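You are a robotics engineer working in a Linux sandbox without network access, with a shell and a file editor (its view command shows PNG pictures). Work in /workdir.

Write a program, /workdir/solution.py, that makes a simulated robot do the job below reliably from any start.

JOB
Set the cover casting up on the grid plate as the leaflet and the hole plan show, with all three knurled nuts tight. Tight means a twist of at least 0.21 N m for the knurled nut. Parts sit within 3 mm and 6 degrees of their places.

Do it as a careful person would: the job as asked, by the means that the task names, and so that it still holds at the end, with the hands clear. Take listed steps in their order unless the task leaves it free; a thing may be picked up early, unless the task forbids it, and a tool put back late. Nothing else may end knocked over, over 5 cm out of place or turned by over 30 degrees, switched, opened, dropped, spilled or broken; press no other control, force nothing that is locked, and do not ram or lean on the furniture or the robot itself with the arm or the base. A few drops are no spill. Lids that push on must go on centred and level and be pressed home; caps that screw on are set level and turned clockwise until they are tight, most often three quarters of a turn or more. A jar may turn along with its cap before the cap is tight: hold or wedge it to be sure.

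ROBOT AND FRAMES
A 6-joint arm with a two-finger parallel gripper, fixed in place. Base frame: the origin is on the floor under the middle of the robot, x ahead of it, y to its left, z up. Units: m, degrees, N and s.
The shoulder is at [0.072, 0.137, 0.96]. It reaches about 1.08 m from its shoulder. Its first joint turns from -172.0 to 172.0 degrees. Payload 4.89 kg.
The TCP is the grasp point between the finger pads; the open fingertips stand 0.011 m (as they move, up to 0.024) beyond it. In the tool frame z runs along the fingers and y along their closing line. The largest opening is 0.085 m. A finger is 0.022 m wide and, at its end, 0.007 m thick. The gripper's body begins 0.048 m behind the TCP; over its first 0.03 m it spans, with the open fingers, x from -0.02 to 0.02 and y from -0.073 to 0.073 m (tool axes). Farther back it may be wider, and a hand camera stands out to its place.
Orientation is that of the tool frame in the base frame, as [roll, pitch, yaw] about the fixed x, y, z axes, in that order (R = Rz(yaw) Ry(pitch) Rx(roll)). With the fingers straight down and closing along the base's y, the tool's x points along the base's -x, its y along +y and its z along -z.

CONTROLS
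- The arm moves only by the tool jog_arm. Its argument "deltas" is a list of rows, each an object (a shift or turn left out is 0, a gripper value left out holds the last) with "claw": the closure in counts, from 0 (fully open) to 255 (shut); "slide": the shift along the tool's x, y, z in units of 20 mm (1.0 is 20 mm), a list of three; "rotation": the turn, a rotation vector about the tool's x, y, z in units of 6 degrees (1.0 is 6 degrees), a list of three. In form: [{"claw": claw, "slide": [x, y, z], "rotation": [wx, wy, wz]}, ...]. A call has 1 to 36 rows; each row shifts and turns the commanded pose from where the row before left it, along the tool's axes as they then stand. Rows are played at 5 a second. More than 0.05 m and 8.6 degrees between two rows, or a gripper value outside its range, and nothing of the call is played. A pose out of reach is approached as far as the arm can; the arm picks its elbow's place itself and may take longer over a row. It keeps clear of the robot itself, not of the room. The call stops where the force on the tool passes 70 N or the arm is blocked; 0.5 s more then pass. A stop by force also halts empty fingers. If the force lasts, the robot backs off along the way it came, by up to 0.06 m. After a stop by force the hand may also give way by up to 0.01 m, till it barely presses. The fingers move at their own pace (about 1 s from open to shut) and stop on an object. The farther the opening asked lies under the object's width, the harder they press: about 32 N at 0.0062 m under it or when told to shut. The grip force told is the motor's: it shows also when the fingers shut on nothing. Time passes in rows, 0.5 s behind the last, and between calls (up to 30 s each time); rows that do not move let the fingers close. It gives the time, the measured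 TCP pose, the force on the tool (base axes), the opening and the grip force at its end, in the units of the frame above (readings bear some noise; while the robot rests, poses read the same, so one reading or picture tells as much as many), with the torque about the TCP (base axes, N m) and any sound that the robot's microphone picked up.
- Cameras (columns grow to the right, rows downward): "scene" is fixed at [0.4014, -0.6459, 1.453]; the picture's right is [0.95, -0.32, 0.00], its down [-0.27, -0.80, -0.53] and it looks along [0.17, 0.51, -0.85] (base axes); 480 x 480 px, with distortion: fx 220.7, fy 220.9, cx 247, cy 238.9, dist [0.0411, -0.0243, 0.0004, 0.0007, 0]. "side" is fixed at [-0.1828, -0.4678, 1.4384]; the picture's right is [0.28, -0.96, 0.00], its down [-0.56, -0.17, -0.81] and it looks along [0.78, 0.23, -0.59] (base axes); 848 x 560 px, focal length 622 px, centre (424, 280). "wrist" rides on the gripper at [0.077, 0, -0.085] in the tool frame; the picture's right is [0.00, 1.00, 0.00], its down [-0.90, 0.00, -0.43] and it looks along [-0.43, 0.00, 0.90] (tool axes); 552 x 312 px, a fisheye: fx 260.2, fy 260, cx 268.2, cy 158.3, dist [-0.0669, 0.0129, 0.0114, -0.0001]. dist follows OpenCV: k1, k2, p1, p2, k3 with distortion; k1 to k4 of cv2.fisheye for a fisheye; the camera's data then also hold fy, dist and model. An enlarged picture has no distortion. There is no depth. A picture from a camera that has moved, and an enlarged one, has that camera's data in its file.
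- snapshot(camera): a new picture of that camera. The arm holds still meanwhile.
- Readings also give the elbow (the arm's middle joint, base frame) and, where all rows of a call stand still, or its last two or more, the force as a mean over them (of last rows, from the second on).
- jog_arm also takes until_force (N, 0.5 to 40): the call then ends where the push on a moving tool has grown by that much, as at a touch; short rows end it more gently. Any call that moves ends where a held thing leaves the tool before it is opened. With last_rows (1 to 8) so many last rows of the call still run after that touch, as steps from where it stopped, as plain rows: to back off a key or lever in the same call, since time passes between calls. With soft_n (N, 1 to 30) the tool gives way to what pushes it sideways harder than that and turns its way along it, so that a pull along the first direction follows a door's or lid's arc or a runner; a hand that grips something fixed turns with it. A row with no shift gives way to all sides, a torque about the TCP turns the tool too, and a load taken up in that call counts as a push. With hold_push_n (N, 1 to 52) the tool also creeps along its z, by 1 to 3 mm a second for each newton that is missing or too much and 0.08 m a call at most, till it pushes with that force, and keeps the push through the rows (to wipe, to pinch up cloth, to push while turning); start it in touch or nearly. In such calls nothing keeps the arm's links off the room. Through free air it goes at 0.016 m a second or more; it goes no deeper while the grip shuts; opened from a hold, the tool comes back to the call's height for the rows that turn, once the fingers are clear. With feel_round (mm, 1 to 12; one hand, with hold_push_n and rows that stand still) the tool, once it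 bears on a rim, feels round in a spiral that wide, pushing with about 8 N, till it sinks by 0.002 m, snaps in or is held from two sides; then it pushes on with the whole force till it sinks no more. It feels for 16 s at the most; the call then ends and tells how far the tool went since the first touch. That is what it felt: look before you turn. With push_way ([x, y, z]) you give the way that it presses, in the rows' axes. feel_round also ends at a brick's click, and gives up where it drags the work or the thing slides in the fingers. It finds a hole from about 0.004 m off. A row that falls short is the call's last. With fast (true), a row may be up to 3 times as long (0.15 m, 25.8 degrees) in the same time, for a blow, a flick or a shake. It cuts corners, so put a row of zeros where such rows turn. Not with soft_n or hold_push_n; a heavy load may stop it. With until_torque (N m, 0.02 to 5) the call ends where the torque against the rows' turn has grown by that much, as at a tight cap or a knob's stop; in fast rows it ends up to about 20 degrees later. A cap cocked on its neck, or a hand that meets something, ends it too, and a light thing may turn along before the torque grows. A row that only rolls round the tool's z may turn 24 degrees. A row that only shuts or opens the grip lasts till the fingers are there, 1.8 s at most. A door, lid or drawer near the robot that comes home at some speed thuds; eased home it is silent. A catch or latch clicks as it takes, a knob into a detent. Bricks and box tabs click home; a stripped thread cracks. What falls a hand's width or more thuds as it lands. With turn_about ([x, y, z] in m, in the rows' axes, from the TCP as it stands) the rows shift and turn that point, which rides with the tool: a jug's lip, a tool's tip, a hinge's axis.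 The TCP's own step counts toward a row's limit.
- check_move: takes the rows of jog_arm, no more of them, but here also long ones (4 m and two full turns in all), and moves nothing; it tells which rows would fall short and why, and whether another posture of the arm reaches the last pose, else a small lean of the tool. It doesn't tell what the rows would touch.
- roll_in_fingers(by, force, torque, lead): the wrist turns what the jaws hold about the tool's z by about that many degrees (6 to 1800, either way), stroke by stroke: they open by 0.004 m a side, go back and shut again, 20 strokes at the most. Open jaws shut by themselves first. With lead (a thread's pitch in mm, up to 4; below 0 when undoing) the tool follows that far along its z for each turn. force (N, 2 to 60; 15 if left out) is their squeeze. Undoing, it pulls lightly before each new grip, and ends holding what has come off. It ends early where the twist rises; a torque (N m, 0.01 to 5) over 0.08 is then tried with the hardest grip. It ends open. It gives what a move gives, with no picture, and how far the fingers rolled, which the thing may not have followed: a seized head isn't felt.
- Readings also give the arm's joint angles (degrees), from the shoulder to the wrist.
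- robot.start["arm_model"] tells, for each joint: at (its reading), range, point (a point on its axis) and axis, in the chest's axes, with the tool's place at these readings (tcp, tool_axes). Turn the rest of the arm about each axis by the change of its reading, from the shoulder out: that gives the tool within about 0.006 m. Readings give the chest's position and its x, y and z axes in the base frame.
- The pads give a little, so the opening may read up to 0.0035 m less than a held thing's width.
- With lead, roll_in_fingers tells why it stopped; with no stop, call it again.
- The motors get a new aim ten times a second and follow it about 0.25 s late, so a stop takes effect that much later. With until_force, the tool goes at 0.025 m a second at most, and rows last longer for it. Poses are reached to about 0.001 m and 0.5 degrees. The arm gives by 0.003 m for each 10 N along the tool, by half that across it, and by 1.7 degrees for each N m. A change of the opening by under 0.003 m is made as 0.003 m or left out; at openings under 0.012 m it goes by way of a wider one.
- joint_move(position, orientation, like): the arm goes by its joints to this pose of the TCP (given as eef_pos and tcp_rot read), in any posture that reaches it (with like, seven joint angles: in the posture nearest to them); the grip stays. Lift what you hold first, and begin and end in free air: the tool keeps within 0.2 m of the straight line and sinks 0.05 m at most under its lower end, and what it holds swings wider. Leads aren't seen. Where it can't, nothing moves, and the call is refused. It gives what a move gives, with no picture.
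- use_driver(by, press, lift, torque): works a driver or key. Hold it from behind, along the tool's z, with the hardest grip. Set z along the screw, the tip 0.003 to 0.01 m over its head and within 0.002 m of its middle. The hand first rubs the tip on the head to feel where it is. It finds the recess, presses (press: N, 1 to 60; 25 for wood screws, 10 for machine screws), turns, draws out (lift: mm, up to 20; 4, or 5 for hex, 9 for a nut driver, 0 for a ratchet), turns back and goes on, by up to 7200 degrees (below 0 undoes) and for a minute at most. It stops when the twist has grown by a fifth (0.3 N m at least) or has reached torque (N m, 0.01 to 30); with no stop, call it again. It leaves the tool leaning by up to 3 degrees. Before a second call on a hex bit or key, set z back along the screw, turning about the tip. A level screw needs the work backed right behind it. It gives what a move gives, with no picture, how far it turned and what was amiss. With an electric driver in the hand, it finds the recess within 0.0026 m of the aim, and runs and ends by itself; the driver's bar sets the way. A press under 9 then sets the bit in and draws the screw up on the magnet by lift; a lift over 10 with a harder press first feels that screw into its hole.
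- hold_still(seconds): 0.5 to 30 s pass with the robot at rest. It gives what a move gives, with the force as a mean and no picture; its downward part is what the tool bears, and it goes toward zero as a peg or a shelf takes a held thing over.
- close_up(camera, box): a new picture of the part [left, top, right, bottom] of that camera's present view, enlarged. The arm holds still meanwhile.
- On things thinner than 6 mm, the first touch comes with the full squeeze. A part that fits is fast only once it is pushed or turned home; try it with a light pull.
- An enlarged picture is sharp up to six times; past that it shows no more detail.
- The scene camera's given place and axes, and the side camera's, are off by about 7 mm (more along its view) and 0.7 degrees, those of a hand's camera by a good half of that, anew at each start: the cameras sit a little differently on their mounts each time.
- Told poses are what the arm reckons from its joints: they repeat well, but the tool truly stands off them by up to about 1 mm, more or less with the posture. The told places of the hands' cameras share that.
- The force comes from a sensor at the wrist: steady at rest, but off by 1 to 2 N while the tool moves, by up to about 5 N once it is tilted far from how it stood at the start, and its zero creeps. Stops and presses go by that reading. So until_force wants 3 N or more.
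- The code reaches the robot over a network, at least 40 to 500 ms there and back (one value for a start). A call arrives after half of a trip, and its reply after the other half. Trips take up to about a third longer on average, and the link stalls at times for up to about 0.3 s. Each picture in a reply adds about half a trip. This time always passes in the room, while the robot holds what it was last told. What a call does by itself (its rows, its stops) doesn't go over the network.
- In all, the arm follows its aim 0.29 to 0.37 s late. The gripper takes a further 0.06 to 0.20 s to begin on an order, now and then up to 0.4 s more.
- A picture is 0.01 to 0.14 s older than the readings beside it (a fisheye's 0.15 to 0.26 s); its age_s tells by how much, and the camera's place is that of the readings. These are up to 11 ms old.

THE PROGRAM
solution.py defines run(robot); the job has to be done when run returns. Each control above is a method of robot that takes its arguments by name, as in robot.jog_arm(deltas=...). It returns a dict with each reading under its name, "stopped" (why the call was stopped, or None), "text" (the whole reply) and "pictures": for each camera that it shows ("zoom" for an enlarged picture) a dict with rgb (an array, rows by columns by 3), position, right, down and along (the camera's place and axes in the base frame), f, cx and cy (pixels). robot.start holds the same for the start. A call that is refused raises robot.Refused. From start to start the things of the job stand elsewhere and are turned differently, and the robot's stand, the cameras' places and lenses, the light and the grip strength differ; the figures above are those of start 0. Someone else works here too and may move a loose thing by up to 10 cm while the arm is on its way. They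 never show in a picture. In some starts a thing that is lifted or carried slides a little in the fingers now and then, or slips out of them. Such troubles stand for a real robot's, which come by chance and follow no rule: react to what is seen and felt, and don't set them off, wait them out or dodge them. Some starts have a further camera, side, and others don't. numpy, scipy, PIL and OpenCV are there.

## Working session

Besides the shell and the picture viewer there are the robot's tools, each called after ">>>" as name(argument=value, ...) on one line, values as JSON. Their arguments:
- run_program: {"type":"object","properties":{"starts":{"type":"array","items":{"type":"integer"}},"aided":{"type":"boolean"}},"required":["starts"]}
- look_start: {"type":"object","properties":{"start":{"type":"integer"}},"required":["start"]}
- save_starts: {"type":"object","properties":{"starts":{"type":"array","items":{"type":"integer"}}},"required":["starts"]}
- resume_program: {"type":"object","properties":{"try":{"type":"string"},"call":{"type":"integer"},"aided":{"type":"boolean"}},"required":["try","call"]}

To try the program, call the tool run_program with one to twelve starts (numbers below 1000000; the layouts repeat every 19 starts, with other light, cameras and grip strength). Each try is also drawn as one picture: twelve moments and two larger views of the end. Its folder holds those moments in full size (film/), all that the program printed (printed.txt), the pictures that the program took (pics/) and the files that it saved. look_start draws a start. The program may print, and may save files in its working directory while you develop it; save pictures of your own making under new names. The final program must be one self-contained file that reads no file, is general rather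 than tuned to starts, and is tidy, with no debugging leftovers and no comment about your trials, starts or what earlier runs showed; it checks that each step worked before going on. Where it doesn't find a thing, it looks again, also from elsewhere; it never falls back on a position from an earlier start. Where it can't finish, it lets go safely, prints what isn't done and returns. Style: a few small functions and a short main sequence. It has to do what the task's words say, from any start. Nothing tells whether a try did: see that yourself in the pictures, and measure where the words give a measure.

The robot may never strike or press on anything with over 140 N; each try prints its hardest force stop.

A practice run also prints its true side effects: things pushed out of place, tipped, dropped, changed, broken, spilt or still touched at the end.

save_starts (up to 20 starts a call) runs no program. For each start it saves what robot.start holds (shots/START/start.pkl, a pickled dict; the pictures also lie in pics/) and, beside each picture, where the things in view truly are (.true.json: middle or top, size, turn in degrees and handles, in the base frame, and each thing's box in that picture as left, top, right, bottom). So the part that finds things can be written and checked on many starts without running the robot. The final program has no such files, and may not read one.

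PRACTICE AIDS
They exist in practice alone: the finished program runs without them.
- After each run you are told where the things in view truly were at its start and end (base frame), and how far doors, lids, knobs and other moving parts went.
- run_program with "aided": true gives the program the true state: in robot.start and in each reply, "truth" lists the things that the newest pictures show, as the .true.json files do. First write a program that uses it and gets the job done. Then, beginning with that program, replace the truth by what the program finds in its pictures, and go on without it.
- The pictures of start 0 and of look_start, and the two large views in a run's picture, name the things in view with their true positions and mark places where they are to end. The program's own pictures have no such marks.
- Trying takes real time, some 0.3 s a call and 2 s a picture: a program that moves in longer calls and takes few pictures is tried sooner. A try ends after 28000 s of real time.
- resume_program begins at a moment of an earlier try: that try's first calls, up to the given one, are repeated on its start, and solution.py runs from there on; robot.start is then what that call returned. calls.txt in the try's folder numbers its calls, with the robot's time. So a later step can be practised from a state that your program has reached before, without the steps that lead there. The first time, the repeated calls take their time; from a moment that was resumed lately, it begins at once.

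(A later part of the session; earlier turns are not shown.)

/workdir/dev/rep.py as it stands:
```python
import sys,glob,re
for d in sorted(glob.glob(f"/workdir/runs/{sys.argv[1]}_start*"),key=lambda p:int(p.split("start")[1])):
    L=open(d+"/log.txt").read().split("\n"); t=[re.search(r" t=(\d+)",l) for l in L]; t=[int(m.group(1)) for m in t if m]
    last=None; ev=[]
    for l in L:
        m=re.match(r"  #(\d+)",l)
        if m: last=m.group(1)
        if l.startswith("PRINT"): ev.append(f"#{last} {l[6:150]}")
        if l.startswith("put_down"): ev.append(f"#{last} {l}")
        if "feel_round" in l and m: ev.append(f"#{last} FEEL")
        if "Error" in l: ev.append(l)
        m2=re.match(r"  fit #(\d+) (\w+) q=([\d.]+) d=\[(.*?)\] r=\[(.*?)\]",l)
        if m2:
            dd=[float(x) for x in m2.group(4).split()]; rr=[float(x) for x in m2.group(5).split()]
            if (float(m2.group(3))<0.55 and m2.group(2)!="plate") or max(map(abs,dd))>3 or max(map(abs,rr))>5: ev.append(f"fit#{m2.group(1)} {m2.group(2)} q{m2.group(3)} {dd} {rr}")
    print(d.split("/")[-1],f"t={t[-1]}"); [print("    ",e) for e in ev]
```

>>> run_program(starts=[0,1,2,3,4,5,6,8,13,15])

```text
start 0: the program ran to its end; ended at 1164 s after 322 calls; force stops 0; side effects: none; picture: runs/008_start0/film.png
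truly, at the start (base frame, m): rest button middle [1.013, 0.101, 0.756], turned 73.0 degrees; rest button middle [0.822, -0.103, 0.764], turned 54.0 degrees; rest button middle [0.554, -0.146, 0.756], turned 54.0 degrees; bullet dowel middle [0.736, 0.01, 0.763], turned -23.0 degrees; bullet dowel middle [1.076, 0.06, 0.763], turned -23.0 degrees; heel post middle [0.972, -0.133, 0.764], turned 125.0 degrees; heel post middle [1.044, -0.08, 0.764], turned 104.0 degrees; heel post middle [0.766, 0.095, 0.764], turned 72.0 degrees; probe ball post middle [0.797, -0.034, 0.766], turned -121.0 degrees; cover casting middle [0.417, -0.587, 0.756], turned 29.0 degrees; strap clamp middle [0.497, -0.409, 0.746], turned -69.0 degrees; thick washer middle [0.361, -0.353, 0.755], turned -135.0 degrees; strap clamp middle [0.493, -0.246, 0.746], turned 132.0 degrees; thick washer middle [0.396, -0.389, 0.755], turned -134.0 degrees; strap clamp middle [0.512, -0.519, 0.746], turned -35.0 degrees; thick washer middle [0.432, -0.424, 0.755], turned -135.0 degrees
truly, at the end (base frame, m): rest button middle [0.711, -0.216, 0.766], turned 43.0 degrees; rest button middle [0.625, -0.187, 0.766], turned 84.0 degrees; rest button middle [0.682, -0.131, 0.766], turned 98.0 degrees; bullet dowel middle [0.739, -0.187, 0.774], turned -54.0 degrees; bullet dowel middle [0.654, -0.215, 0.773], turned 86.0 degrees; heel post middle [0.569, -0.244, 0.774], turned 140.0 degrees; heel post middle [0.767, -0.272, 0.774], turned -166.0 degrees; heel post middle [0.739, -0.074, 0.774], turned 102.0 degrees; probe ball post middle [0.683, -0.357, 0.776], turned 180.0 degrees; cover casting middle [0.683, -0.186, 0.798], turned -135.0 degrees; strap clamp middle [0.74, -0.245, 0.798], turned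 -45.0 degrees; thick washer middle [0.738, -0.244, 0.807], turned -135.0 degrees; strap clamp middle [0.712, -0.101, 0.798], turned 45.0 degrees; thick washer middle [0.598, -0.215, 0.807], turned -46.0 degrees; strap clamp middle [0.596, -0.217, 0.798], turned -135.0 degrees; thick washer middle [0.711, -0.102, 0.807], turned -45.0 degrees
clamp for B1: the fingers did not get round the clamp
The casting is set up and its three nuts are tight.

start 1: the program ran to its end; ended at 1346 s after 374 calls; force stops 0; side effects: none; picture: runs/008_start1/film.png
truly, at the start (base frame, m): rest button middle [0.779, -0.25, 0.756], turned -61.0 degrees; rest button middle [0.785, -0.353, 0.756], turned 72.0 degrees; rest button middle [0.914, -0.194, 0.756], turned -136.0 degrees; bullet dowel middle [0.891, 0.015, 0.763], turned -44.0 degrees; bullet dowel middle [0.675, -0.038, 0.763], turned -51.0 degrees; heel post middle [0.877, -0.181, 0.749], turned -133.0 degrees; heel post middle [0.662, -0.109, 0.764], turned 68.0 degrees; heel post middle [0.979, -0.093, 0.764], turned -66.0 degrees; probe ball post middle [0.754, -0.391, 0.766], turned -65.0 degrees; cover casting middle [0.412, -0.465, 0.756], turned -112.0 degrees; strap clamp middle [0.324, -0.387, 0.746], turned -132.0 degrees; thick washer middle [0.255, -0.46, 0.755], turned -135.0 degrees; strap clamp middle [0.516, -0.176, 0.746], turned 15.0 degrees; thick washer middle [0.29, -0.495, 0.755], turned -135.0 degrees; strap clamp middle [0.404, -0.272, 0.746], turned 30.0 degrees; thick washer middle [0.325, -0.53, 0.755], turned -135.0 degrees
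truly, at the end (base frame, m): rest button middle [0.519, -0.293, 0.766], turned 179.0 degrees; rest button middle [0.604, -0.322, 0.766], turned 27.0 degrees; rest button middle [0.576, -0.237, 0.766], turned -106.0 degrees; bullet dowel middle [0.548, -0.322, 0.773], turned 75.0 degrees; bullet dowel middle [0.633, -0.293, 0.773], turned -81.0 degrees; heel post middle [0.662, -0.378, 0.774], turned -91.0 degrees; heel post middle [0.633, -0.181, 0.774], turned 129.0 degrees; heel post middle [0.463, -0.35, 0.774], turned -51.0 degrees; probe ball post middle [0.577, -0.463, 0.776], turned -65.0 degrees; cover casting middle [0.576, -0.294, 0.798], turned -135.0 degrees; strap clamp middle [0.634, -0.351, 0.798], turned -45.0 degrees; thick washer middle [0.632, -0.35, 0.807], turned -135.0 degrees; strap clamp middle [0.605, -0.208, 0.798], turned 45.0 degrees; thick washer middle [0.492, -0.321, 0.807], turned 123.0 degrees; strap clamp middle [0.49, -0.323, 0.798], turned -135.0 degrees; thick washer middle [0.604, -0.209, 0.807], turned -46.0 degrees
dowel for E2: stopped in row 6: the held thing left the tool; the commanded pose is now the measured one
dowel for E2: stopped in row 14: the held thing left the tool; the commanded pose is now the measured one
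nut for F1: the fingers did not get round the nut
The casting is set up and its three nuts are tight.

start 2: the program ran to its end; ended at 1171 s after 303 calls; force stops 0; side effects: none; picture: runs/008_start2/film.png
truly, at the start (base frame, m): rest button middle [0.857, -0.169, 0.756], turned 101.0 degrees; rest button middle [0.621, -0.029, 0.756], turned -44.0 degrees; rest button middle [0.469, -0.239, 0.756], turned 52.0 degrees; bullet dowel middle [0.826, -0.257, 0.763], turned 117.0 degrees; bullet dowel middle [0.763, 0.007, 0.763], turned 132.0 degrees; heel post middle [0.652, -0.145, 0.764], turned 79.0 degrees; heel post middle [0.572, -0.139, 0.764], turned 112.0 degrees; heel post middle [0.745, -0.171, 0.764], turned 132.0 degrees; probe ball post middle [0.776, -0.199, 0.766], turned -9.0 degrees; cover casting middle [0.478, -0.547, 0.756], turned -110.0 degrees; strap clamp middle [0.108, -0.553, 0.746], turned -141.0 degrees; thick washer middle [0.255, -0.46, 0.755], turned -135.0 degrees; strap clamp middle [0.386, -0.417, 0.746], turned -46.0 degrees; thick washer middle [0.291, -0.494, 0.755], turned -138.0 degrees; strap clamp middle [0.428, -0.683, 0.746], turned -9.0 degrees; thick washer middle [0.325, -0.53, 0.755], turned -135.0 degrees
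truly, at the end (base frame, m): rest button middle [0.604, -0.321, 0.766], turned 71.0 degrees; rest button middle [0.576, -0.237, 0.766], turned -15.0 degrees; rest button middle [0.52, -0.293, 0.766], turned -8.0 degrees; bullet dowel middle [0.633, -0.294, 0.774], turned 102.0 degrees; bullet dowel middle [0.548, -0.322, 0.773], turned 146.0 degrees; heel post middle [0.662, -0.378, 0.774], turned 19.0 degrees; heel post middle [0.633, -0.18, 0.774], turned 172.0 degrees; heel post middle [0.464, -0.35, 0.774], turned 57.0 degrees; probe ball post middle [0.577, -0.463, 0.776], turned -97.0 degrees; cover casting middle [0.577, -0.294, 0.798], turned -135.0 degrees; strap clamp middle [0.635, -0.352, 0.798], turned -45.0 degrees; thick washer middle [0.492, -0.322, 0.807], turned 135.0 degrees; strap clamp middle [0.606, -0.207, 0.798], turned 45.0 degrees; thick washer middle [0.632, -0.349, 0.807], turned -137.0 degrees; strap clamp middle [0.491, -0.323, 0.798], turned -135.0 degrees; thick washer middle [0.605, -0.209, 0.807], turned -45.0 degrees
The casting is set up and its three nuts are tight.

start 3: the program ran to its end; ended at 618 s after 209 calls; force stops 0; side effects: none; picture: runs/008_start3/film.png
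truly, at the start (base frame, m): rest button middle [0.792, -0.288, 0.75], turned 45.0 degrees; rest button middle [0.935, -0.207, 0.756], turned -30.0 degrees; rest button middle [0.854, -0.322, 0.756], turned -117.0 degrees; bullet dowel middle [0.975, -0.152, 0.763], turned 125.0 degrees; bullet dowel middle [0.765, -0.394, 0.763], turned -111.0 degrees; heel post middle [0.633, -0.161, 0.764], turned 8.0 degrees; heel post middle [0.92, -0.249, 0.764], turned -163.0 degrees; heel post middle [0.665, -0.082, 0.764], turned -49.0 degrees; probe ball post middle [0.863, -0.25, 0.766], turned -51.0 degrees; cover casting middle [0.503, -0.605, 0.756], turned 102.0 degrees; strap clamp middle [0.444, -0.33, 0.746], turned -91.0 degrees; thick washer middle [0.29, -0.495, 0.755], turned -135.0 degrees; strap clamp middle [0.42, -0.452, 0.746], turned 0.0 degrees; thick washer middle [0.325, -0.53, 0.755], turned -135.0 degrees; strap clamp middle [0.507, -0.235, 0.746], turned 153.0 degrees; thick washer middle [0.361, -0.566, 0.755], turned -135.0 degrees
truly, at the end (base frame, m): 
button for D3: stopped in row 6: the held thing left the tool; the commanded pose is now the measured one
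button for D3: the button is not where it was
button for D3: the button is not where it was
button for D3: there is no room to grip the button
button for D3: the button does not go home
button for D3: the button is not where it was
button for D3: the button is not where it was
Stopped: the button could not be set at D3. Not done: button at D3, dowel at C3, dowel at E2, heel at A1, heel at G1, heel at D5, casting at D2, clamp at B1, clamp at F1, clamp at D4, washer at B1, washer at F1, washer at D4, nut at B1, nut at F1, nut at D4, ball at G5

start 4: the program ran to its end; ended at 1193 s after 325 calls; force stops 0; side effects: none; picture: runs/008_start4/film.png
truly, at the start (base frame, m): rest button middle [0.981, -0.163, 0.756], turned 29.0 degrees; rest button middle [0.632, -0.061, 0.756], turned -160.0 degrees; rest button middle [0.725, -0.009, 0.756], turned -151.0 degrees; bullet dowel middle [0.717, -0.077, 0.763], turned 160.0 degrees; bullet dowel middle [0.853, -0.293, 0.763], turned 98.0 degrees; heel post middle [0.695, -0.159, 0.764], turned 20.0 degrees; heel post middle [0.925, -0.23, 0.764], turned 33.0 degrees; heel post middle [0.904, 0.004, 0.764], turned -10.0 degrees; probe ball post middle [0.556, -0.272, 0.766], turned -31.0 degrees; cover casting middle [0.535, -0.586, 0.756], turned 31.0 degrees; strap clamp middle [0.407, -0.438, 0.746], turned 41.0 degrees; thick washer middle [0.29, -0.495, 0.755], turned -135.0 degrees; strap clamp middle [0.262, -0.636, 0.746], turned 54.0 degrees; thick washer middle [0.325, -0.53, 0.755], turned -135.0 degrees; strap clamp middle [0.447, -0.489, 0.746], turned -146.0 degrees; thick washer middle [0.361, -0.566, 0.755], turned -135.0 degrees
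truly, at the end (base frame, m): rest button middle [0.556, -0.329, 0.766], turned -60.0 degrees; rest button middle [0.612, -0.272, 0.766], turned -130.0 degrees; rest button middle [0.64, -0.357, 0.766], turned -14.0 degrees; bullet dowel middle [0.583, -0.356, 0.773], turned 130.0 degrees; bullet dowel middle [0.668, -0.328, 0.773], turned 84.0 degrees; heel post middle [0.668, -0.215, 0.774], turned 79.0 degrees; heel post middle [0.697, -0.413, 0.774], turned 109.0 degrees; heel post middle [0.499, -0.385, 0.774], turned -114.0 degrees; probe ball post middle [0.612, -0.498, 0.776], turned -46.0 degrees; cover casting middle [0.612, -0.328, 0.798], turned -135.0 degrees; strap clamp middle [0.526, -0.358, 0.798], turned -135.0 degrees; thick washer middle [0.668, -0.385, 0.807], turned -135.0 degrees; strap clamp middle [0.642, -0.242, 0.798], turned 45.0 degrees; thick washer middle [0.527, -0.356, 0.807], turned 136.0 degrees; strap clamp middle [0.67, -0.387, 0.798], turned -45.0 degrees; thick washer middle [0.639, -0.244, 0.807], turned -45.0 degrees
button for C1: the fingers did not get round the button
The casting is set up and its three nuts are tight.

start 5: the program ran to its end; ended at 1103 s after 305 calls; force stops 0; side effects: none; picture: runs/008_start5/film.png
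truly, at the start (base frame, m): rest button middle [0.851, 0.04, 0.756], turned -105.0 degrees; rest button middle [0.686, 0.002, 0.756], turned 120.0 degrees; rest button middle [0.872, -0.083, 0.756], turned -166.0 degrees; bullet dowel middle [0.767, -0.217, 0.763], turned -33.0 degrees; bullet dowel middle [0.626, 0.032, 0.763], turned -167.0 degrees; heel post middle [0.619, -0.082, 0.764], turned -120.0 degrees; heel post middle [0.545, -0.056, 0.764], turned -74.0 degrees; heel post middle [0.838, -0.247, 0.764], turned -10.0 degrees; probe ball post middle [0.429, -0.228, 0.766], turned -115.0 degrees; cover casting middle [0.391, -0.578, 0.756], turned -40.0 degrees; strap clamp middle [0.3, -0.348, 0.746], turned 9.0 degrees; thick washer middle [0.219, -0.424, 0.755], turned -135.0 degrees; strap clamp middle [0.155, -0.498, 0.746], turned -45.0 degrees; thick washer middle [0.255, -0.46, 0.755], turned -135.0 degrees; strap clamp middle [0.373, -0.405, 0.746], turned -145.0 degrees; thick washer middle [0.29, -0.495, 0.755], turned -135.0 degrees
truly, at the end (base frame, m): rest button middle [0.541, -0.202, 0.766], turned -90.0 degrees; rest button middle [0.57, -0.286, 0.766], turned 90.0 degrees; rest button middle [0.484, -0.258, 0.766], turned 105.0 degrees; bullet dowel middle [0.598, -0.258, 0.774], turned -50.0 degrees; bullet dowel middle [0.513, -0.286, 0.773], turned 163.0 degrees; heel post middle [0.428, -0.315, 0.774], turned 134.0 degrees; heel post middle [0.626, -0.342, 0.774], turned -89.0 degrees; heel post middle [0.597, -0.145, 0.774], turned 50.0 degrees; probe ball post middle [0.542, -0.428, 0.776], turned -130.0 degrees; cover casting middle [0.541, -0.258, 0.798], turned -135.0 degrees; strap clamp middle [0.571, -0.173,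 0.798], turned 45.0 degrees; thick washer middle [0.597, -0.314, 0.807], turned -134.0 degrees; strap clamp middle [0.456, -0.288, 0.798], turned -135.0 degrees; thick washer middle [0.457, -0.286, 0.807], turned 135.0 degrees; strap clamp middle [0.599, -0.317, 0.798], turned -45.0 degrees; thick washer middle [0.569, -0.174, 0.807], turned -45.0 degrees
The casting is set up and its three nuts are tight.

start 6: the program ran to its end; ended at 21 s after 13 calls; force stops 0; side effects: none; picture: runs/008_start6/film.png
truly, at the start (base frame, m): rest button middle [0.691, -0.272, 0.756], turned 70.0 degrees; rest button middle [0.729, -0.222, 0.756], turned -48.0 degrees; rest button middle [1.102, -0.063, 0.756], turned -64.0 degrees; bullet dowel middle [1.048, -0.33, 0.763], turned -116.0 degrees; bullet dowel middle [1.048, -0.222, 0.763], turned -177.0 degrees; heel post middle [0.83, -0.068, 0.764], turned 155.0 degrees; heel post middle [0.906, 0.02, 0.764], turned -56.0 degrees; heel post middle [0.825, -0.144, 0.764], turned 49.0 degrees; probe ball post middle [0.597, -0.283, 0.766], turned -154.0 degrees; cover casting middle [0.669, -0.59, 0.756], turned 6.0 degrees; strap clamp middle [0.52, -0.34, 0.746], turned -136.0 degrees; thick washer middle [0.432, -0.495, 0.755], turned -135.0 degrees; strap clamp middle [0.404, -0.659, 0.746], turned -26.0 degrees; thick washer middle [0.467, -0.53, 0.755], turned -135.0 degrees; strap clamp middle [0.513, -0.726, 0.746], turned 72.0 degrees; thick washer middle [0.502, -0.565, 0.755], turned -135.0 degrees
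truly, at the end (base frame, m): rest button middle [0.691, -0.272, 0.756], turned 70.0 degrees; rest button middle [0.729, -0.222, 0.756], turned -48.0 degrees; rest button middle [1.102, -0.063, 0.756], turned -64.0 degrees; bullet dowel middle [1.048, -0.33, 0.763], turned -116.0 degrees; bullet dowel middle [1.048, -0.222, 0.763], turned -177.0 degrees; heel post middle [0.83, -0.068, 0.764], turned 155.0 degrees; heel post middle [0.906, 0.02, 0.764], turned -56.0 degrees; heel post middle [0.825, -0.144, 0.764], turned 49.0 degrees; probe ball post middle [0.597, -0.283, 0.766], turned -154.0 degrees; cover casting middle [0.669, -0.59, 0.756], turned 6.0 degrees; strap clamp middle [0.52, -0.34, 0.746], turned -136.0 degrees; thick washer middle [0.432, -0.495, 0.755], turned -135.0 degrees; strap clamp middle [0.404, -0.659, 0.746], turned -26.0 degrees; thick washer middle [0.467, -0.53, 0.755], turned -135.0 degrees; strap clamp middle [0.513, -0.726, 0.746], turned 72.0 degrees; thick washer middle [0.502, -0.565, 0.755], turned -135.0 degrees
Stopped: a move fell short. Not done: button at C1, button at E1, button at D3, dowel at C3, dowel at E2, heel at A1, heel at G1, heel at D5, casting at D2, clamp at B1, clamp at F1, clamp at D4, washer at B1, washer at F1, washer at D4, nut at B1, nut at F1, nut at D4, ball at G5
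 job.free_hand()
    ~~~~~~~~~~~~~^^
  File "solution.py", line 1260, in g
    try: return f(self,*a,**k)
                ~^^^^^^^^^^^^^
  File "solution.py", line 1177, in free_hand
    self.let_go(self.arm.opening if self.arm.gripping else 0)
    ~~~~~~~~~~~^^^^^^^^^^^^^^^^^^^^^^^^^^^^^^^^^^^^^^^^^^^^^^
  File "solution.py", line 1142, in let_go
    self.arm.move(raised(self.arm.pose, 0.05), stride=0.015)
    ~~~~~~~~~~~~~^^^^^^^^^^^^^^^^^^^^^^^^^^^^^^^^^^^^^^^^^^^
  File "solution.py", line 316, in move
    raise Trouble(stopped or "a move fell short")
<run_path>.Trouble: a move fell short

start 8: the program ran to its end; ended at 1235 s after 361 calls; force stops 0; side effects: none; picture: runs/008_start8/film.png
truly, at the start (base frame, m): rest button middle [0.731, 0.145, 0.756], turned -146.0 degrees; rest button middle [0.7, -0.019, 0.75], turned 30.0 degrees; rest button middle [0.786, -0.272, 0.756], turned 36.0 degrees; bullet dowel middle [0.883, 0.112, 0.763], turned -171.0 degrees; bullet dowel middle [0.954, -0.054, 0.763], turned 84.0 degrees; heel post middle [0.902, -0.146, 0.764], turned 20.0 degrees; heel post middle [0.611, -0.056, 0.764], turned 146.0 degrees; heel post middle [1.016, 0.085, 0.764], turned -63.0 degrees; probe ball post middle [0.728, -0.083, 0.749], turned -155.0 degrees; cover casting middle [0.504, -0.436, 0.756], turned -122.0 degrees; strap clamp middle [0.203, -0.497, 0.746], turned -155.0 degrees; thick washer middle [0.29, -0.353, 0.755], turned -135.0 degrees; strap clamp middle [0.422, -0.216, 0.746], turned -52.0 degrees; thick washer middle [0.325, -0.389, 0.755], turned -135.0 degrees; strap clamp middle [0.53, -0.103, 0.746], turned -84.0 degrees; thick washer middle [0.361, -0.424, 0.755], turned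 -135.0 degrees
truly, at the end (base frame, m): rest button middle [0.555, -0.187, 0.766], turned -131.0 degrees; rest button middle [0.64, -0.215, 0.766], turned -107.0 degrees; rest button middle [0.612, -0.131, 0.766], turned 81.0 degrees; bullet dowel middle [0.668, -0.188, 0.773], turned 116.0 degrees; bullet dowel middle [0.583, -0.216, 0.774], turned 85.0 degrees; heel post middle [0.668, -0.074, 0.774], turned 66.0 degrees; heel post middle [0.498, -0.244, 0.774], turned -169.0 degrees; heel post middle [0.697, -0.272, 0.774], turned 12.0 degrees; probe ball post middle [0.612, -0.357, 0.776], turned -148.0 degrees; cover casting middle [0.611, -0.188, 0.798], turned -135.0 degrees; strap clamp middle [0.526, -0.217, 0.798], turned -135.0 degrees; thick washer middle [0.668, -0.243, 0.807], turned -135.0 degrees; strap clamp middle [0.641, -0.101, 0.798], turned 45.0 degrees; thick washer middle [0.527, -0.216, 0.807], turned -36.0 degrees; strap clamp middle [0.67, -0.245, 0.798], turned -45.0 degrees; thick washer middle [0.64, -0.102, 0.807], turned -45.0 degrees
washer for F1: stopped in row 5: the held thing left the tool; the commanded pose is now the measured one
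nut for F1: stopped in row 6: the held thing left the tool; the commanded pose is now the measured one
The casting is set up and its three nuts are tight.

start 13: the program ran to its end; ended at 461 s after 150 calls; force stops 0; side effects: none; picture: runs/008_start13/film.png
truly, at the start (base frame, m): rest button middle [0.837, 0.334, 0.756], turned -1.0 degrees; rest button middle [0.637, -0.093, 0.756], turned 114.0 degrees; rest button middle [0.709, 0.296, 0.756], turned -78.0 degrees; bullet dowel middle [0.798, 0.33, 0.763], turned -177.0 degrees; bullet dowel middle [0.716, 0.388, 0.763], turned -171.0 degrees; heel post middle [0.57, 0.119, 0.764], turned -92.0 degrees; heel post middle [0.881, 0.159, 0.764], turned 46.0 degrees; heel post middle [0.71, 0.104, 0.764], turned -116.0 degrees; probe ball post middle [0.602, -0.033, 0.766], turned 38.0 degrees; cover casting middle [0.828, -0.342, 0.756], turned -120.0 degrees; strap clamp middle [0.591, -0.329, 0.746], turned 127.0 degrees; thick washer middle [0.605, -0.445, 0.755], turned -90.0 degrees; strap clamp middle [0.698, -0.33, 0.746], turned 122.0 degrees; thick washer middle [0.655, -0.445, 0.755], turned -90.0 degrees; strap clamp middle [0.738, -0.574, 0.746], turned -87.0 degrees; thick washer middle [0.705, -0.445, 0.755], turned -90.0 degrees
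truly, at the end (base frame, m): rest button middle [0.675, -0.06, 0.766], turned -75.0 degrees; rest button middle [0.637, -0.093, 0.756], turned 114.0 degrees; rest button middle [0.675, -0.14, 0.766], turned -155.0 degrees; bullet dowel middle [0.798, 0.33, 0.763], turned -177.0 degrees; bullet dowel middle [0.716, 0.388, 0.763], turned -171.0 degrees; heel post middle [0.57, 0.119, 0.764], turned -92.0 degrees; heel post middle [0.881, 0.159, 0.764], turned 46.0 degrees; heel post middle [0.71, 0.104, 0.764], turned -116.0 degrees; probe ball post middle [0.602, -0.033, 0.766], turned 38.0 degrees; cover casting middle [0.828, -0.342, 0.756], turned -120.0 degrees; strap clamp middle [0.591, -0.329, 0.746], turned 127.0 degrees; thick washer middle [0.605, -0.445, 0.755], turned -90.0 degrees; strap clamp middle [0.698, -0.33, 0.746], turned 122.0 degrees; thick washer middle [0.655, -0.445, 0.755], turned -90.0 degrees; strap clamp middle [0.738, -0.574, 0.746], turned -87.0 degrees; thick washer middle [0.705, -0.445, 0.755], turned -90.0 degrees
button for D3: the button is not where it was
button for D3: the button is not where it was
button for D3: the button is not where it was
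button for D3: the button is not where it was
button for D3: the button is not where it was
button for D3: the button is not where it was
button for D3: the button is not where it was
Stopped: the button could not be set at D3. Not done: button at D3, dowel at C3, dowel at E2, heel at A1, heel at G1, heel at D5, casting at D2, clamp at B1, clamp at F1, clamp at D4, washer at B1, washer at F1, washer at D4, nut at B1, nut at F1, nut at D4, ball at G5

start 15: the program ran to its end; ended at 1240 s after 338 calls; force stops 0; side effects: none; picture: runs/008_start15/film.png
truly, at the start (base frame, m): rest button middle [0.986, -0.012, 0.756], turned -9.0 degrees; rest button middle [0.759, -0.241, 0.756], turned 13.0 degrees; rest button middle [0.906, -0.335, 0.756], turned 67.0 degrees; bullet dowel middle [0.806, -0.26, 0.763], turned -98.0 degrees; bullet dowel middle [1.036, -0.179, 0.763], turned 62.0 degrees; heel post middle [0.9, -0.063, 0.764], turned -74.0 degrees; heel post middle [0.731, -0.192, 0.749], turned 139.0 degrees; heel post middle [0.593, -0.23, 0.764], turned -17.0 degrees; probe ball post middle [0.987, -0.265, 0.766], turned -95.0 degrees; cover casting middle [0.515, -0.632, 0.756], turned -161.0 degrees; strap clamp middle [0.517, -0.297, 0.746], turned 52.0 degrees; thick washer middle [0.325, -0.53, 0.755], turned -135.0 degrees; strap clamp middle [0.394, -0.466, 0.746], turned -124.0 degrees; thick washer middle [0.361, -0.566, 0.755], turned -135.0 degrees; strap clamp middle [0.276, -0.619, 0.746], turned 141.0 degrees; thick washer middle [0.396, -0.601, 0.755], turned -135.0 degrees
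truly, at the end (base frame, m): rest button middle [0.59, -0.364, 0.766], turned -99.0 degrees; rest button middle [0.675, -0.392, 0.766], turned -77.0 degrees; rest button middle [0.647, -0.307, 0.766], turned 103.0 degrees; bullet dowel middle [0.704, -0.364, 0.773], turned -113.0 degrees; bullet dowel middle [0.619, -0.392, 0.773], turned 77.0 degrees; heel post middle [0.534, -0.42, 0.774], turned -163.0 degrees; heel post middle [0.732, -0.449, 0.774], turned 46.0 degrees; heel post middle [0.704, -0.251, 0.774], turned 43.0 degrees; probe ball post middle [0.648, -0.534, 0.776], turned -111.0 degrees; cover casting middle [0.647, -0.365, 0.798], turned -135.0 degrees; strap clamp middle [0.705, -0.421, 0.798], turned -45.0 degrees; thick washer middle [0.703, -0.42, 0.807], turned -147.0 degrees; strap clamp middle [0.562, -0.393, 0.798], turned -135.0 degrees; thick washer middle [0.563, -0.392, 0.807], turned 135.0 degrees; strap clamp middle [0.677, -0.277, 0.798], turned 45.0 degrees; thick washer middle [0.675, -0.28, 0.807], turned -46.0 degrees
clamp for D4: stopped in row 5: the held thing left the tool; the commanded pose is now the measured one
The casting is set up and its three nuts are tight.
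```

```bash
cd /workdir/dev; python3 rep.py 008 | cut -c1-140; cat ../runs/008_start6/log.txt | cut -c1-200 | head -14
```

```text
008_start0 t=1164
     fit#89 dowel q0.88 [-3.3, -0.7, 3.6] [0.1, -0.8, -0.0]
     #157 clamp for B1: the fingers did not get round the clamp
     fit#222 washer q0.49 [1.3, -0.6, 0.0] [-0.1, -2.8, -0.0]
     fit#236 washer q0.54 [4.0, -0.6, -1.9] [-0.0, -1.0, -0.0]
     #320 The casting is set up and its three nuts are tight.
008_start1 t=1346
     #87 dowel for E2: stopped in row 6: the held thing left the tool; the commanded pose is now the measured one
     #88 put_down at [210.  80.  17.]
     #89 dowel for E2: stopped in row 14: the held thing left the tool; the commanded pose is now the measured one
     #112 put_down at [210.  80.   6.]
     fit#120 dowel q1.00 [3.7, 2.5, 0.1] [0.5, -0.7, 0.3]
     #167 put_down at [210. 100.   6.]
     fit#212 clamp q0.85 [-0.0, -0.4, 4.6] [-0.0, 1.5, -0.1]
     #310 nut for F1: the fingers did not get round the nut
     #372 The casting is set up and its three nuts are tight.
008_start2 t=1170
     fit#203 washer q0.49 [-0.3, 0.6, 0.1] [-0.1, 0.3, 0.0]
     fit#217 washer q0.41 [-1.3, -1.9, 1.4] [-0.3, -0.2, -0.0]
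     #301 The casting is set up and its three nuts are tight.
008_start3 t=618
     #57 put_down at [-136.  170.    5.]
     #69 button for D3: stopped in row 6: the held thing left the tool; the commanded pose is now the measured one
     fit#86 button q0.32 [0.1, -0.1, -0.1] [-0.2, 2.7, 3.5]
     #85 button for D3: the button is not where it was
     fit#105 button q0.47 [-2.1, -0.7, -0.1] [-0.0, 0.0, 0.0]
     #104 button for D3: the button is not where it was
     #116 button for D3: there is no room to grip the button
     fit#134 button q0.50 [-3.2, -1.7, -0.0] [-0.0, 0.0, 0.0]
     fit#141 button q0.55 [3.1, 1.9, -3.5] [0.0, -6.8, -0.0]
     #144 FEEL
     fit#147 button q0.52 [-2.7, -0.3, 2.8] [-0.1, -1.5, -0.0]
     #150 FEEL
     #156 FEEL
     #156 button for D3: the button does not go home
     #157 put_down at [-137.  169.   17.]
     fit#179 button q0.59 [2.0, 0.3, 0.4] [3.2, -16.3, 0.1]
     #178 button for D3: the button is not where it was
     fit#194 button q0.51 [-1.0, -0.5, -0.2] [-1.4, -2.3, -2.1]
     #198 put_down at [-140.  172.    6.]
     fit#206 button q0.58 [0.6, 2.2, 0.6] [-8.6, -11.5, 2.0]
     #205 button for D3: the button is not where it was
     #205 Stopped: the button could not be set at D3. Not done: button at D3, dowel at C3, dowel at E2, heel at A1, heel at G1, heel at D5, 
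008_start4 t=1192
     #26 button for C1: the fingers did not get round the button
     fit#80 button q0.69 [-3.3, -0.8, 2.1] [0.5, 0.4, -0.0]
     fit#125 heel q0.80 [-1.3, -1.3, 3.1] [-0.5, 2.5, 0.0]
     #323 The casting is set up and its three nuts are tight.
008_start5 t=1103
     #303 The casting is set up and its three nuts are tight.
008_start6 t=21
     #11 Stopped: a move fell short. Not done: button at C1, button at E1, button at D3, dowel at C3, dowel at E2, heel at A1, heel at G1, h
     #13  job.free_hand()
008_start8 t=1235
     #217 washer for F1: stopped in row 5: the held thing left the tool; the commanded pose is now the measured one
     #284 nut for F1: stopped in row 6: the held thing left the tool; the commanded pose is now the measured one
     #339 put_down at [213. -62.   4.]
     fit#354 ball q0.70 [2.9, 0.9, -0.9] [0.0, 14.9, -0.0]
     #357 FEEL
     #359 The casting is set up and its three nuts are tight.
008_start13 t=460
     fit#44 button q0.71 [2.7, 1.2, -2.7] [-0.5, -5.4, -0.0]
     fit#51 button q0.31 [-0.3, -0.5, -0.1] [-0.0, -0.0, -0.0]
     #50 button for D3: the button is not where it was
     fit#67 button q0.30 [-0.1, -0.8, -0.1] [0.0, -0.0, -0.0]
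     #66 button for D3: the button is not where it was
     fit#85 button q0.26 [-0.2, -0.8, -0.1] [0.0, -0.0, -0.0]
     #84 button for D3: the button is not where it was
     fit#99 button q0.31 [0.1, -1.4, -0.1] [0.0, -0.0, -0.0]
     #98 button for D3: the button is not where it was
     fit#115 button q0.26 [0.1, -0.4, -0.1] [0.0, -0.0, -0.0]
     #114 button for D3: the button is not where it was
     fit#133 button q0.27 [0.0, -0.7, -0.1] [-0.0, -0.0, -0.0]
     #132 button for D3: the button is not where it was
     fit#147 button q0.30 [0.0, -1.0, -0.1] [0.0, -0.0, 0.0]
     #146 button for D3: the button is not where it was
     #146 Stopped: the button could not be set at D3. Not done: button at D3, dowel at C3, dowel at E2, heel at A1, heel at G1, heel at D5, 
008_start15 t=1240
     #130 put_down at [190. 136.   5.]
     fit#145 heel q0.80 [-1.5, -0.0, 4.1] [1.0, -3.1, 0.1]
     #201 clamp for D4: stopped in row 5: the held thing left the tool; the commanded pose is now the measured one
     fit#238 washer q0.48 [-0.5, -0.8, -0.3] [0.0, 1.2, 0.0]
     fit#252 washer q0.48 [0.9, 0.3, 1.0] [-0.4, -0.1, -0.0]
     #336 The casting is set up and its three nuts are tight.
  #1 t=3 jog_arm rows=12  pos=[0.3344, -0.439, 1.1197] F=[0.1, -0.2, -0.2] T=[0.04, -0.01, 0.0] w=0.0852 g=0.2 stop=None
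  #3 t=6 jog_arm rows=4  pos=[0.2789, -0.4687, 1.1196] F=[0.3, 0.4, -0.2] T=[-0.05, 0.04, 0.0] w=0.0852 g=0.1 stop=None
  #5 t=9 jog_arm rows=9  pos=[0.5084, -0.2587, 1.1201] F=[-0.1, -0.2, -0.2] T=[0.04, -0.02, 0.01] w=0.0852 g=0.1 stop=None
  #7 t=11 jog_arm rows=8  pos=[0.7292, -0.3045, 0.9748] F=[-0.3, 0.4, 0.3] T=[-0.06, -0.04, 0.0] w=0.0852 g=0.0 stop=None
  #9 t=16 jog_arm rows=13  pos=[0.7547, -0.3787, 0.9013] F=[-0.2, 0.2, 0.3] T=[-0.03, -0.04, 0.01] w=0.0852 g=0.1 stop=None
  #11 t=19 jog_arm rows=15  pos=[0.7944, -0.3691, 0.9048] F=[0.0, 0.4, 2.5] T=[-0.12, -0.07, 0.02] w=0.0852 g=0.0 stop=None
PRINT Stopped: a move fell short. Not done: button at C1, button at E1, button at D3, dowel at C3, dowel at E2, heel at A1, heel at G1, heel at D5, casting at D2, clamp at B1, clamp at F1, clamp at D4
free_hand 
  #12 t=20 jog_arm rows=1  pos=[0.7943, -0.3687, 0.9046] F=[0.0, 0.4, 2.3] T=[-0.1, -0.07, 0.01] w=0.0852 g=0.0 stop=None
  #13 t=21 jog_arm rows=6  pos=[0.7926, -0.368, 0.9165] F=[0.2, 0.2, 1.7] T=[-0.06, -0.03, 0.02] w=0.0852 g=0.1 stop=None
  TROUBLE in free_hand : a move fell short
Traceback (most recent call last):
  File "solution.py", line 1212, in run
    job.get_bearings()
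```

```bash
cd /workdir; ls; ls dev runs; wc -l dev/p*.py
```

```text
dev
pics
runs
shots
solution.py
start0
v
dev:
__pycache__
base0.py
build.py
cal0.npy
cal0.py
data.py
dims.py
p1_geometry.py
p2_shapes.py
p3_arm.py
p4_view.py
p5_fit.py
p6_plate.py
p7_bench.py
p8_grips.py
p9_job.py
rect.py
rep.py
t_8.py
t_dims2.py
t_dims3.py
t_dims4.py
t_plan.py
t_survey.py
t_weak.py
tail.py
viz.py

runs:
002_start0
003_start8
004_start0
005_start1
005_start2
005_start3
005_start8
006_start0
006_start1
006_start10
006_start13
006_start15
006_start18
006_start2
006_start3
006_start5
006_start7
006_start8
007_start18
007_start5
008_start0
008_start1
008_start13
008_start15
008_start2
008_start3
008_start4
008_start5
008_start6
008_start8
   84 dev/p1_geometry.py
  130 dev/p2_shapes.py
  118 dev/p3_arm.py
  122 dev/p4_view.py
  125 dev/p5_fit.py
   90 dev/p6_plate.py
  181 dev/p7_bench.py
  141 dev/p8_grips.py
  229 dev/p9_job.py
 1220 total
```

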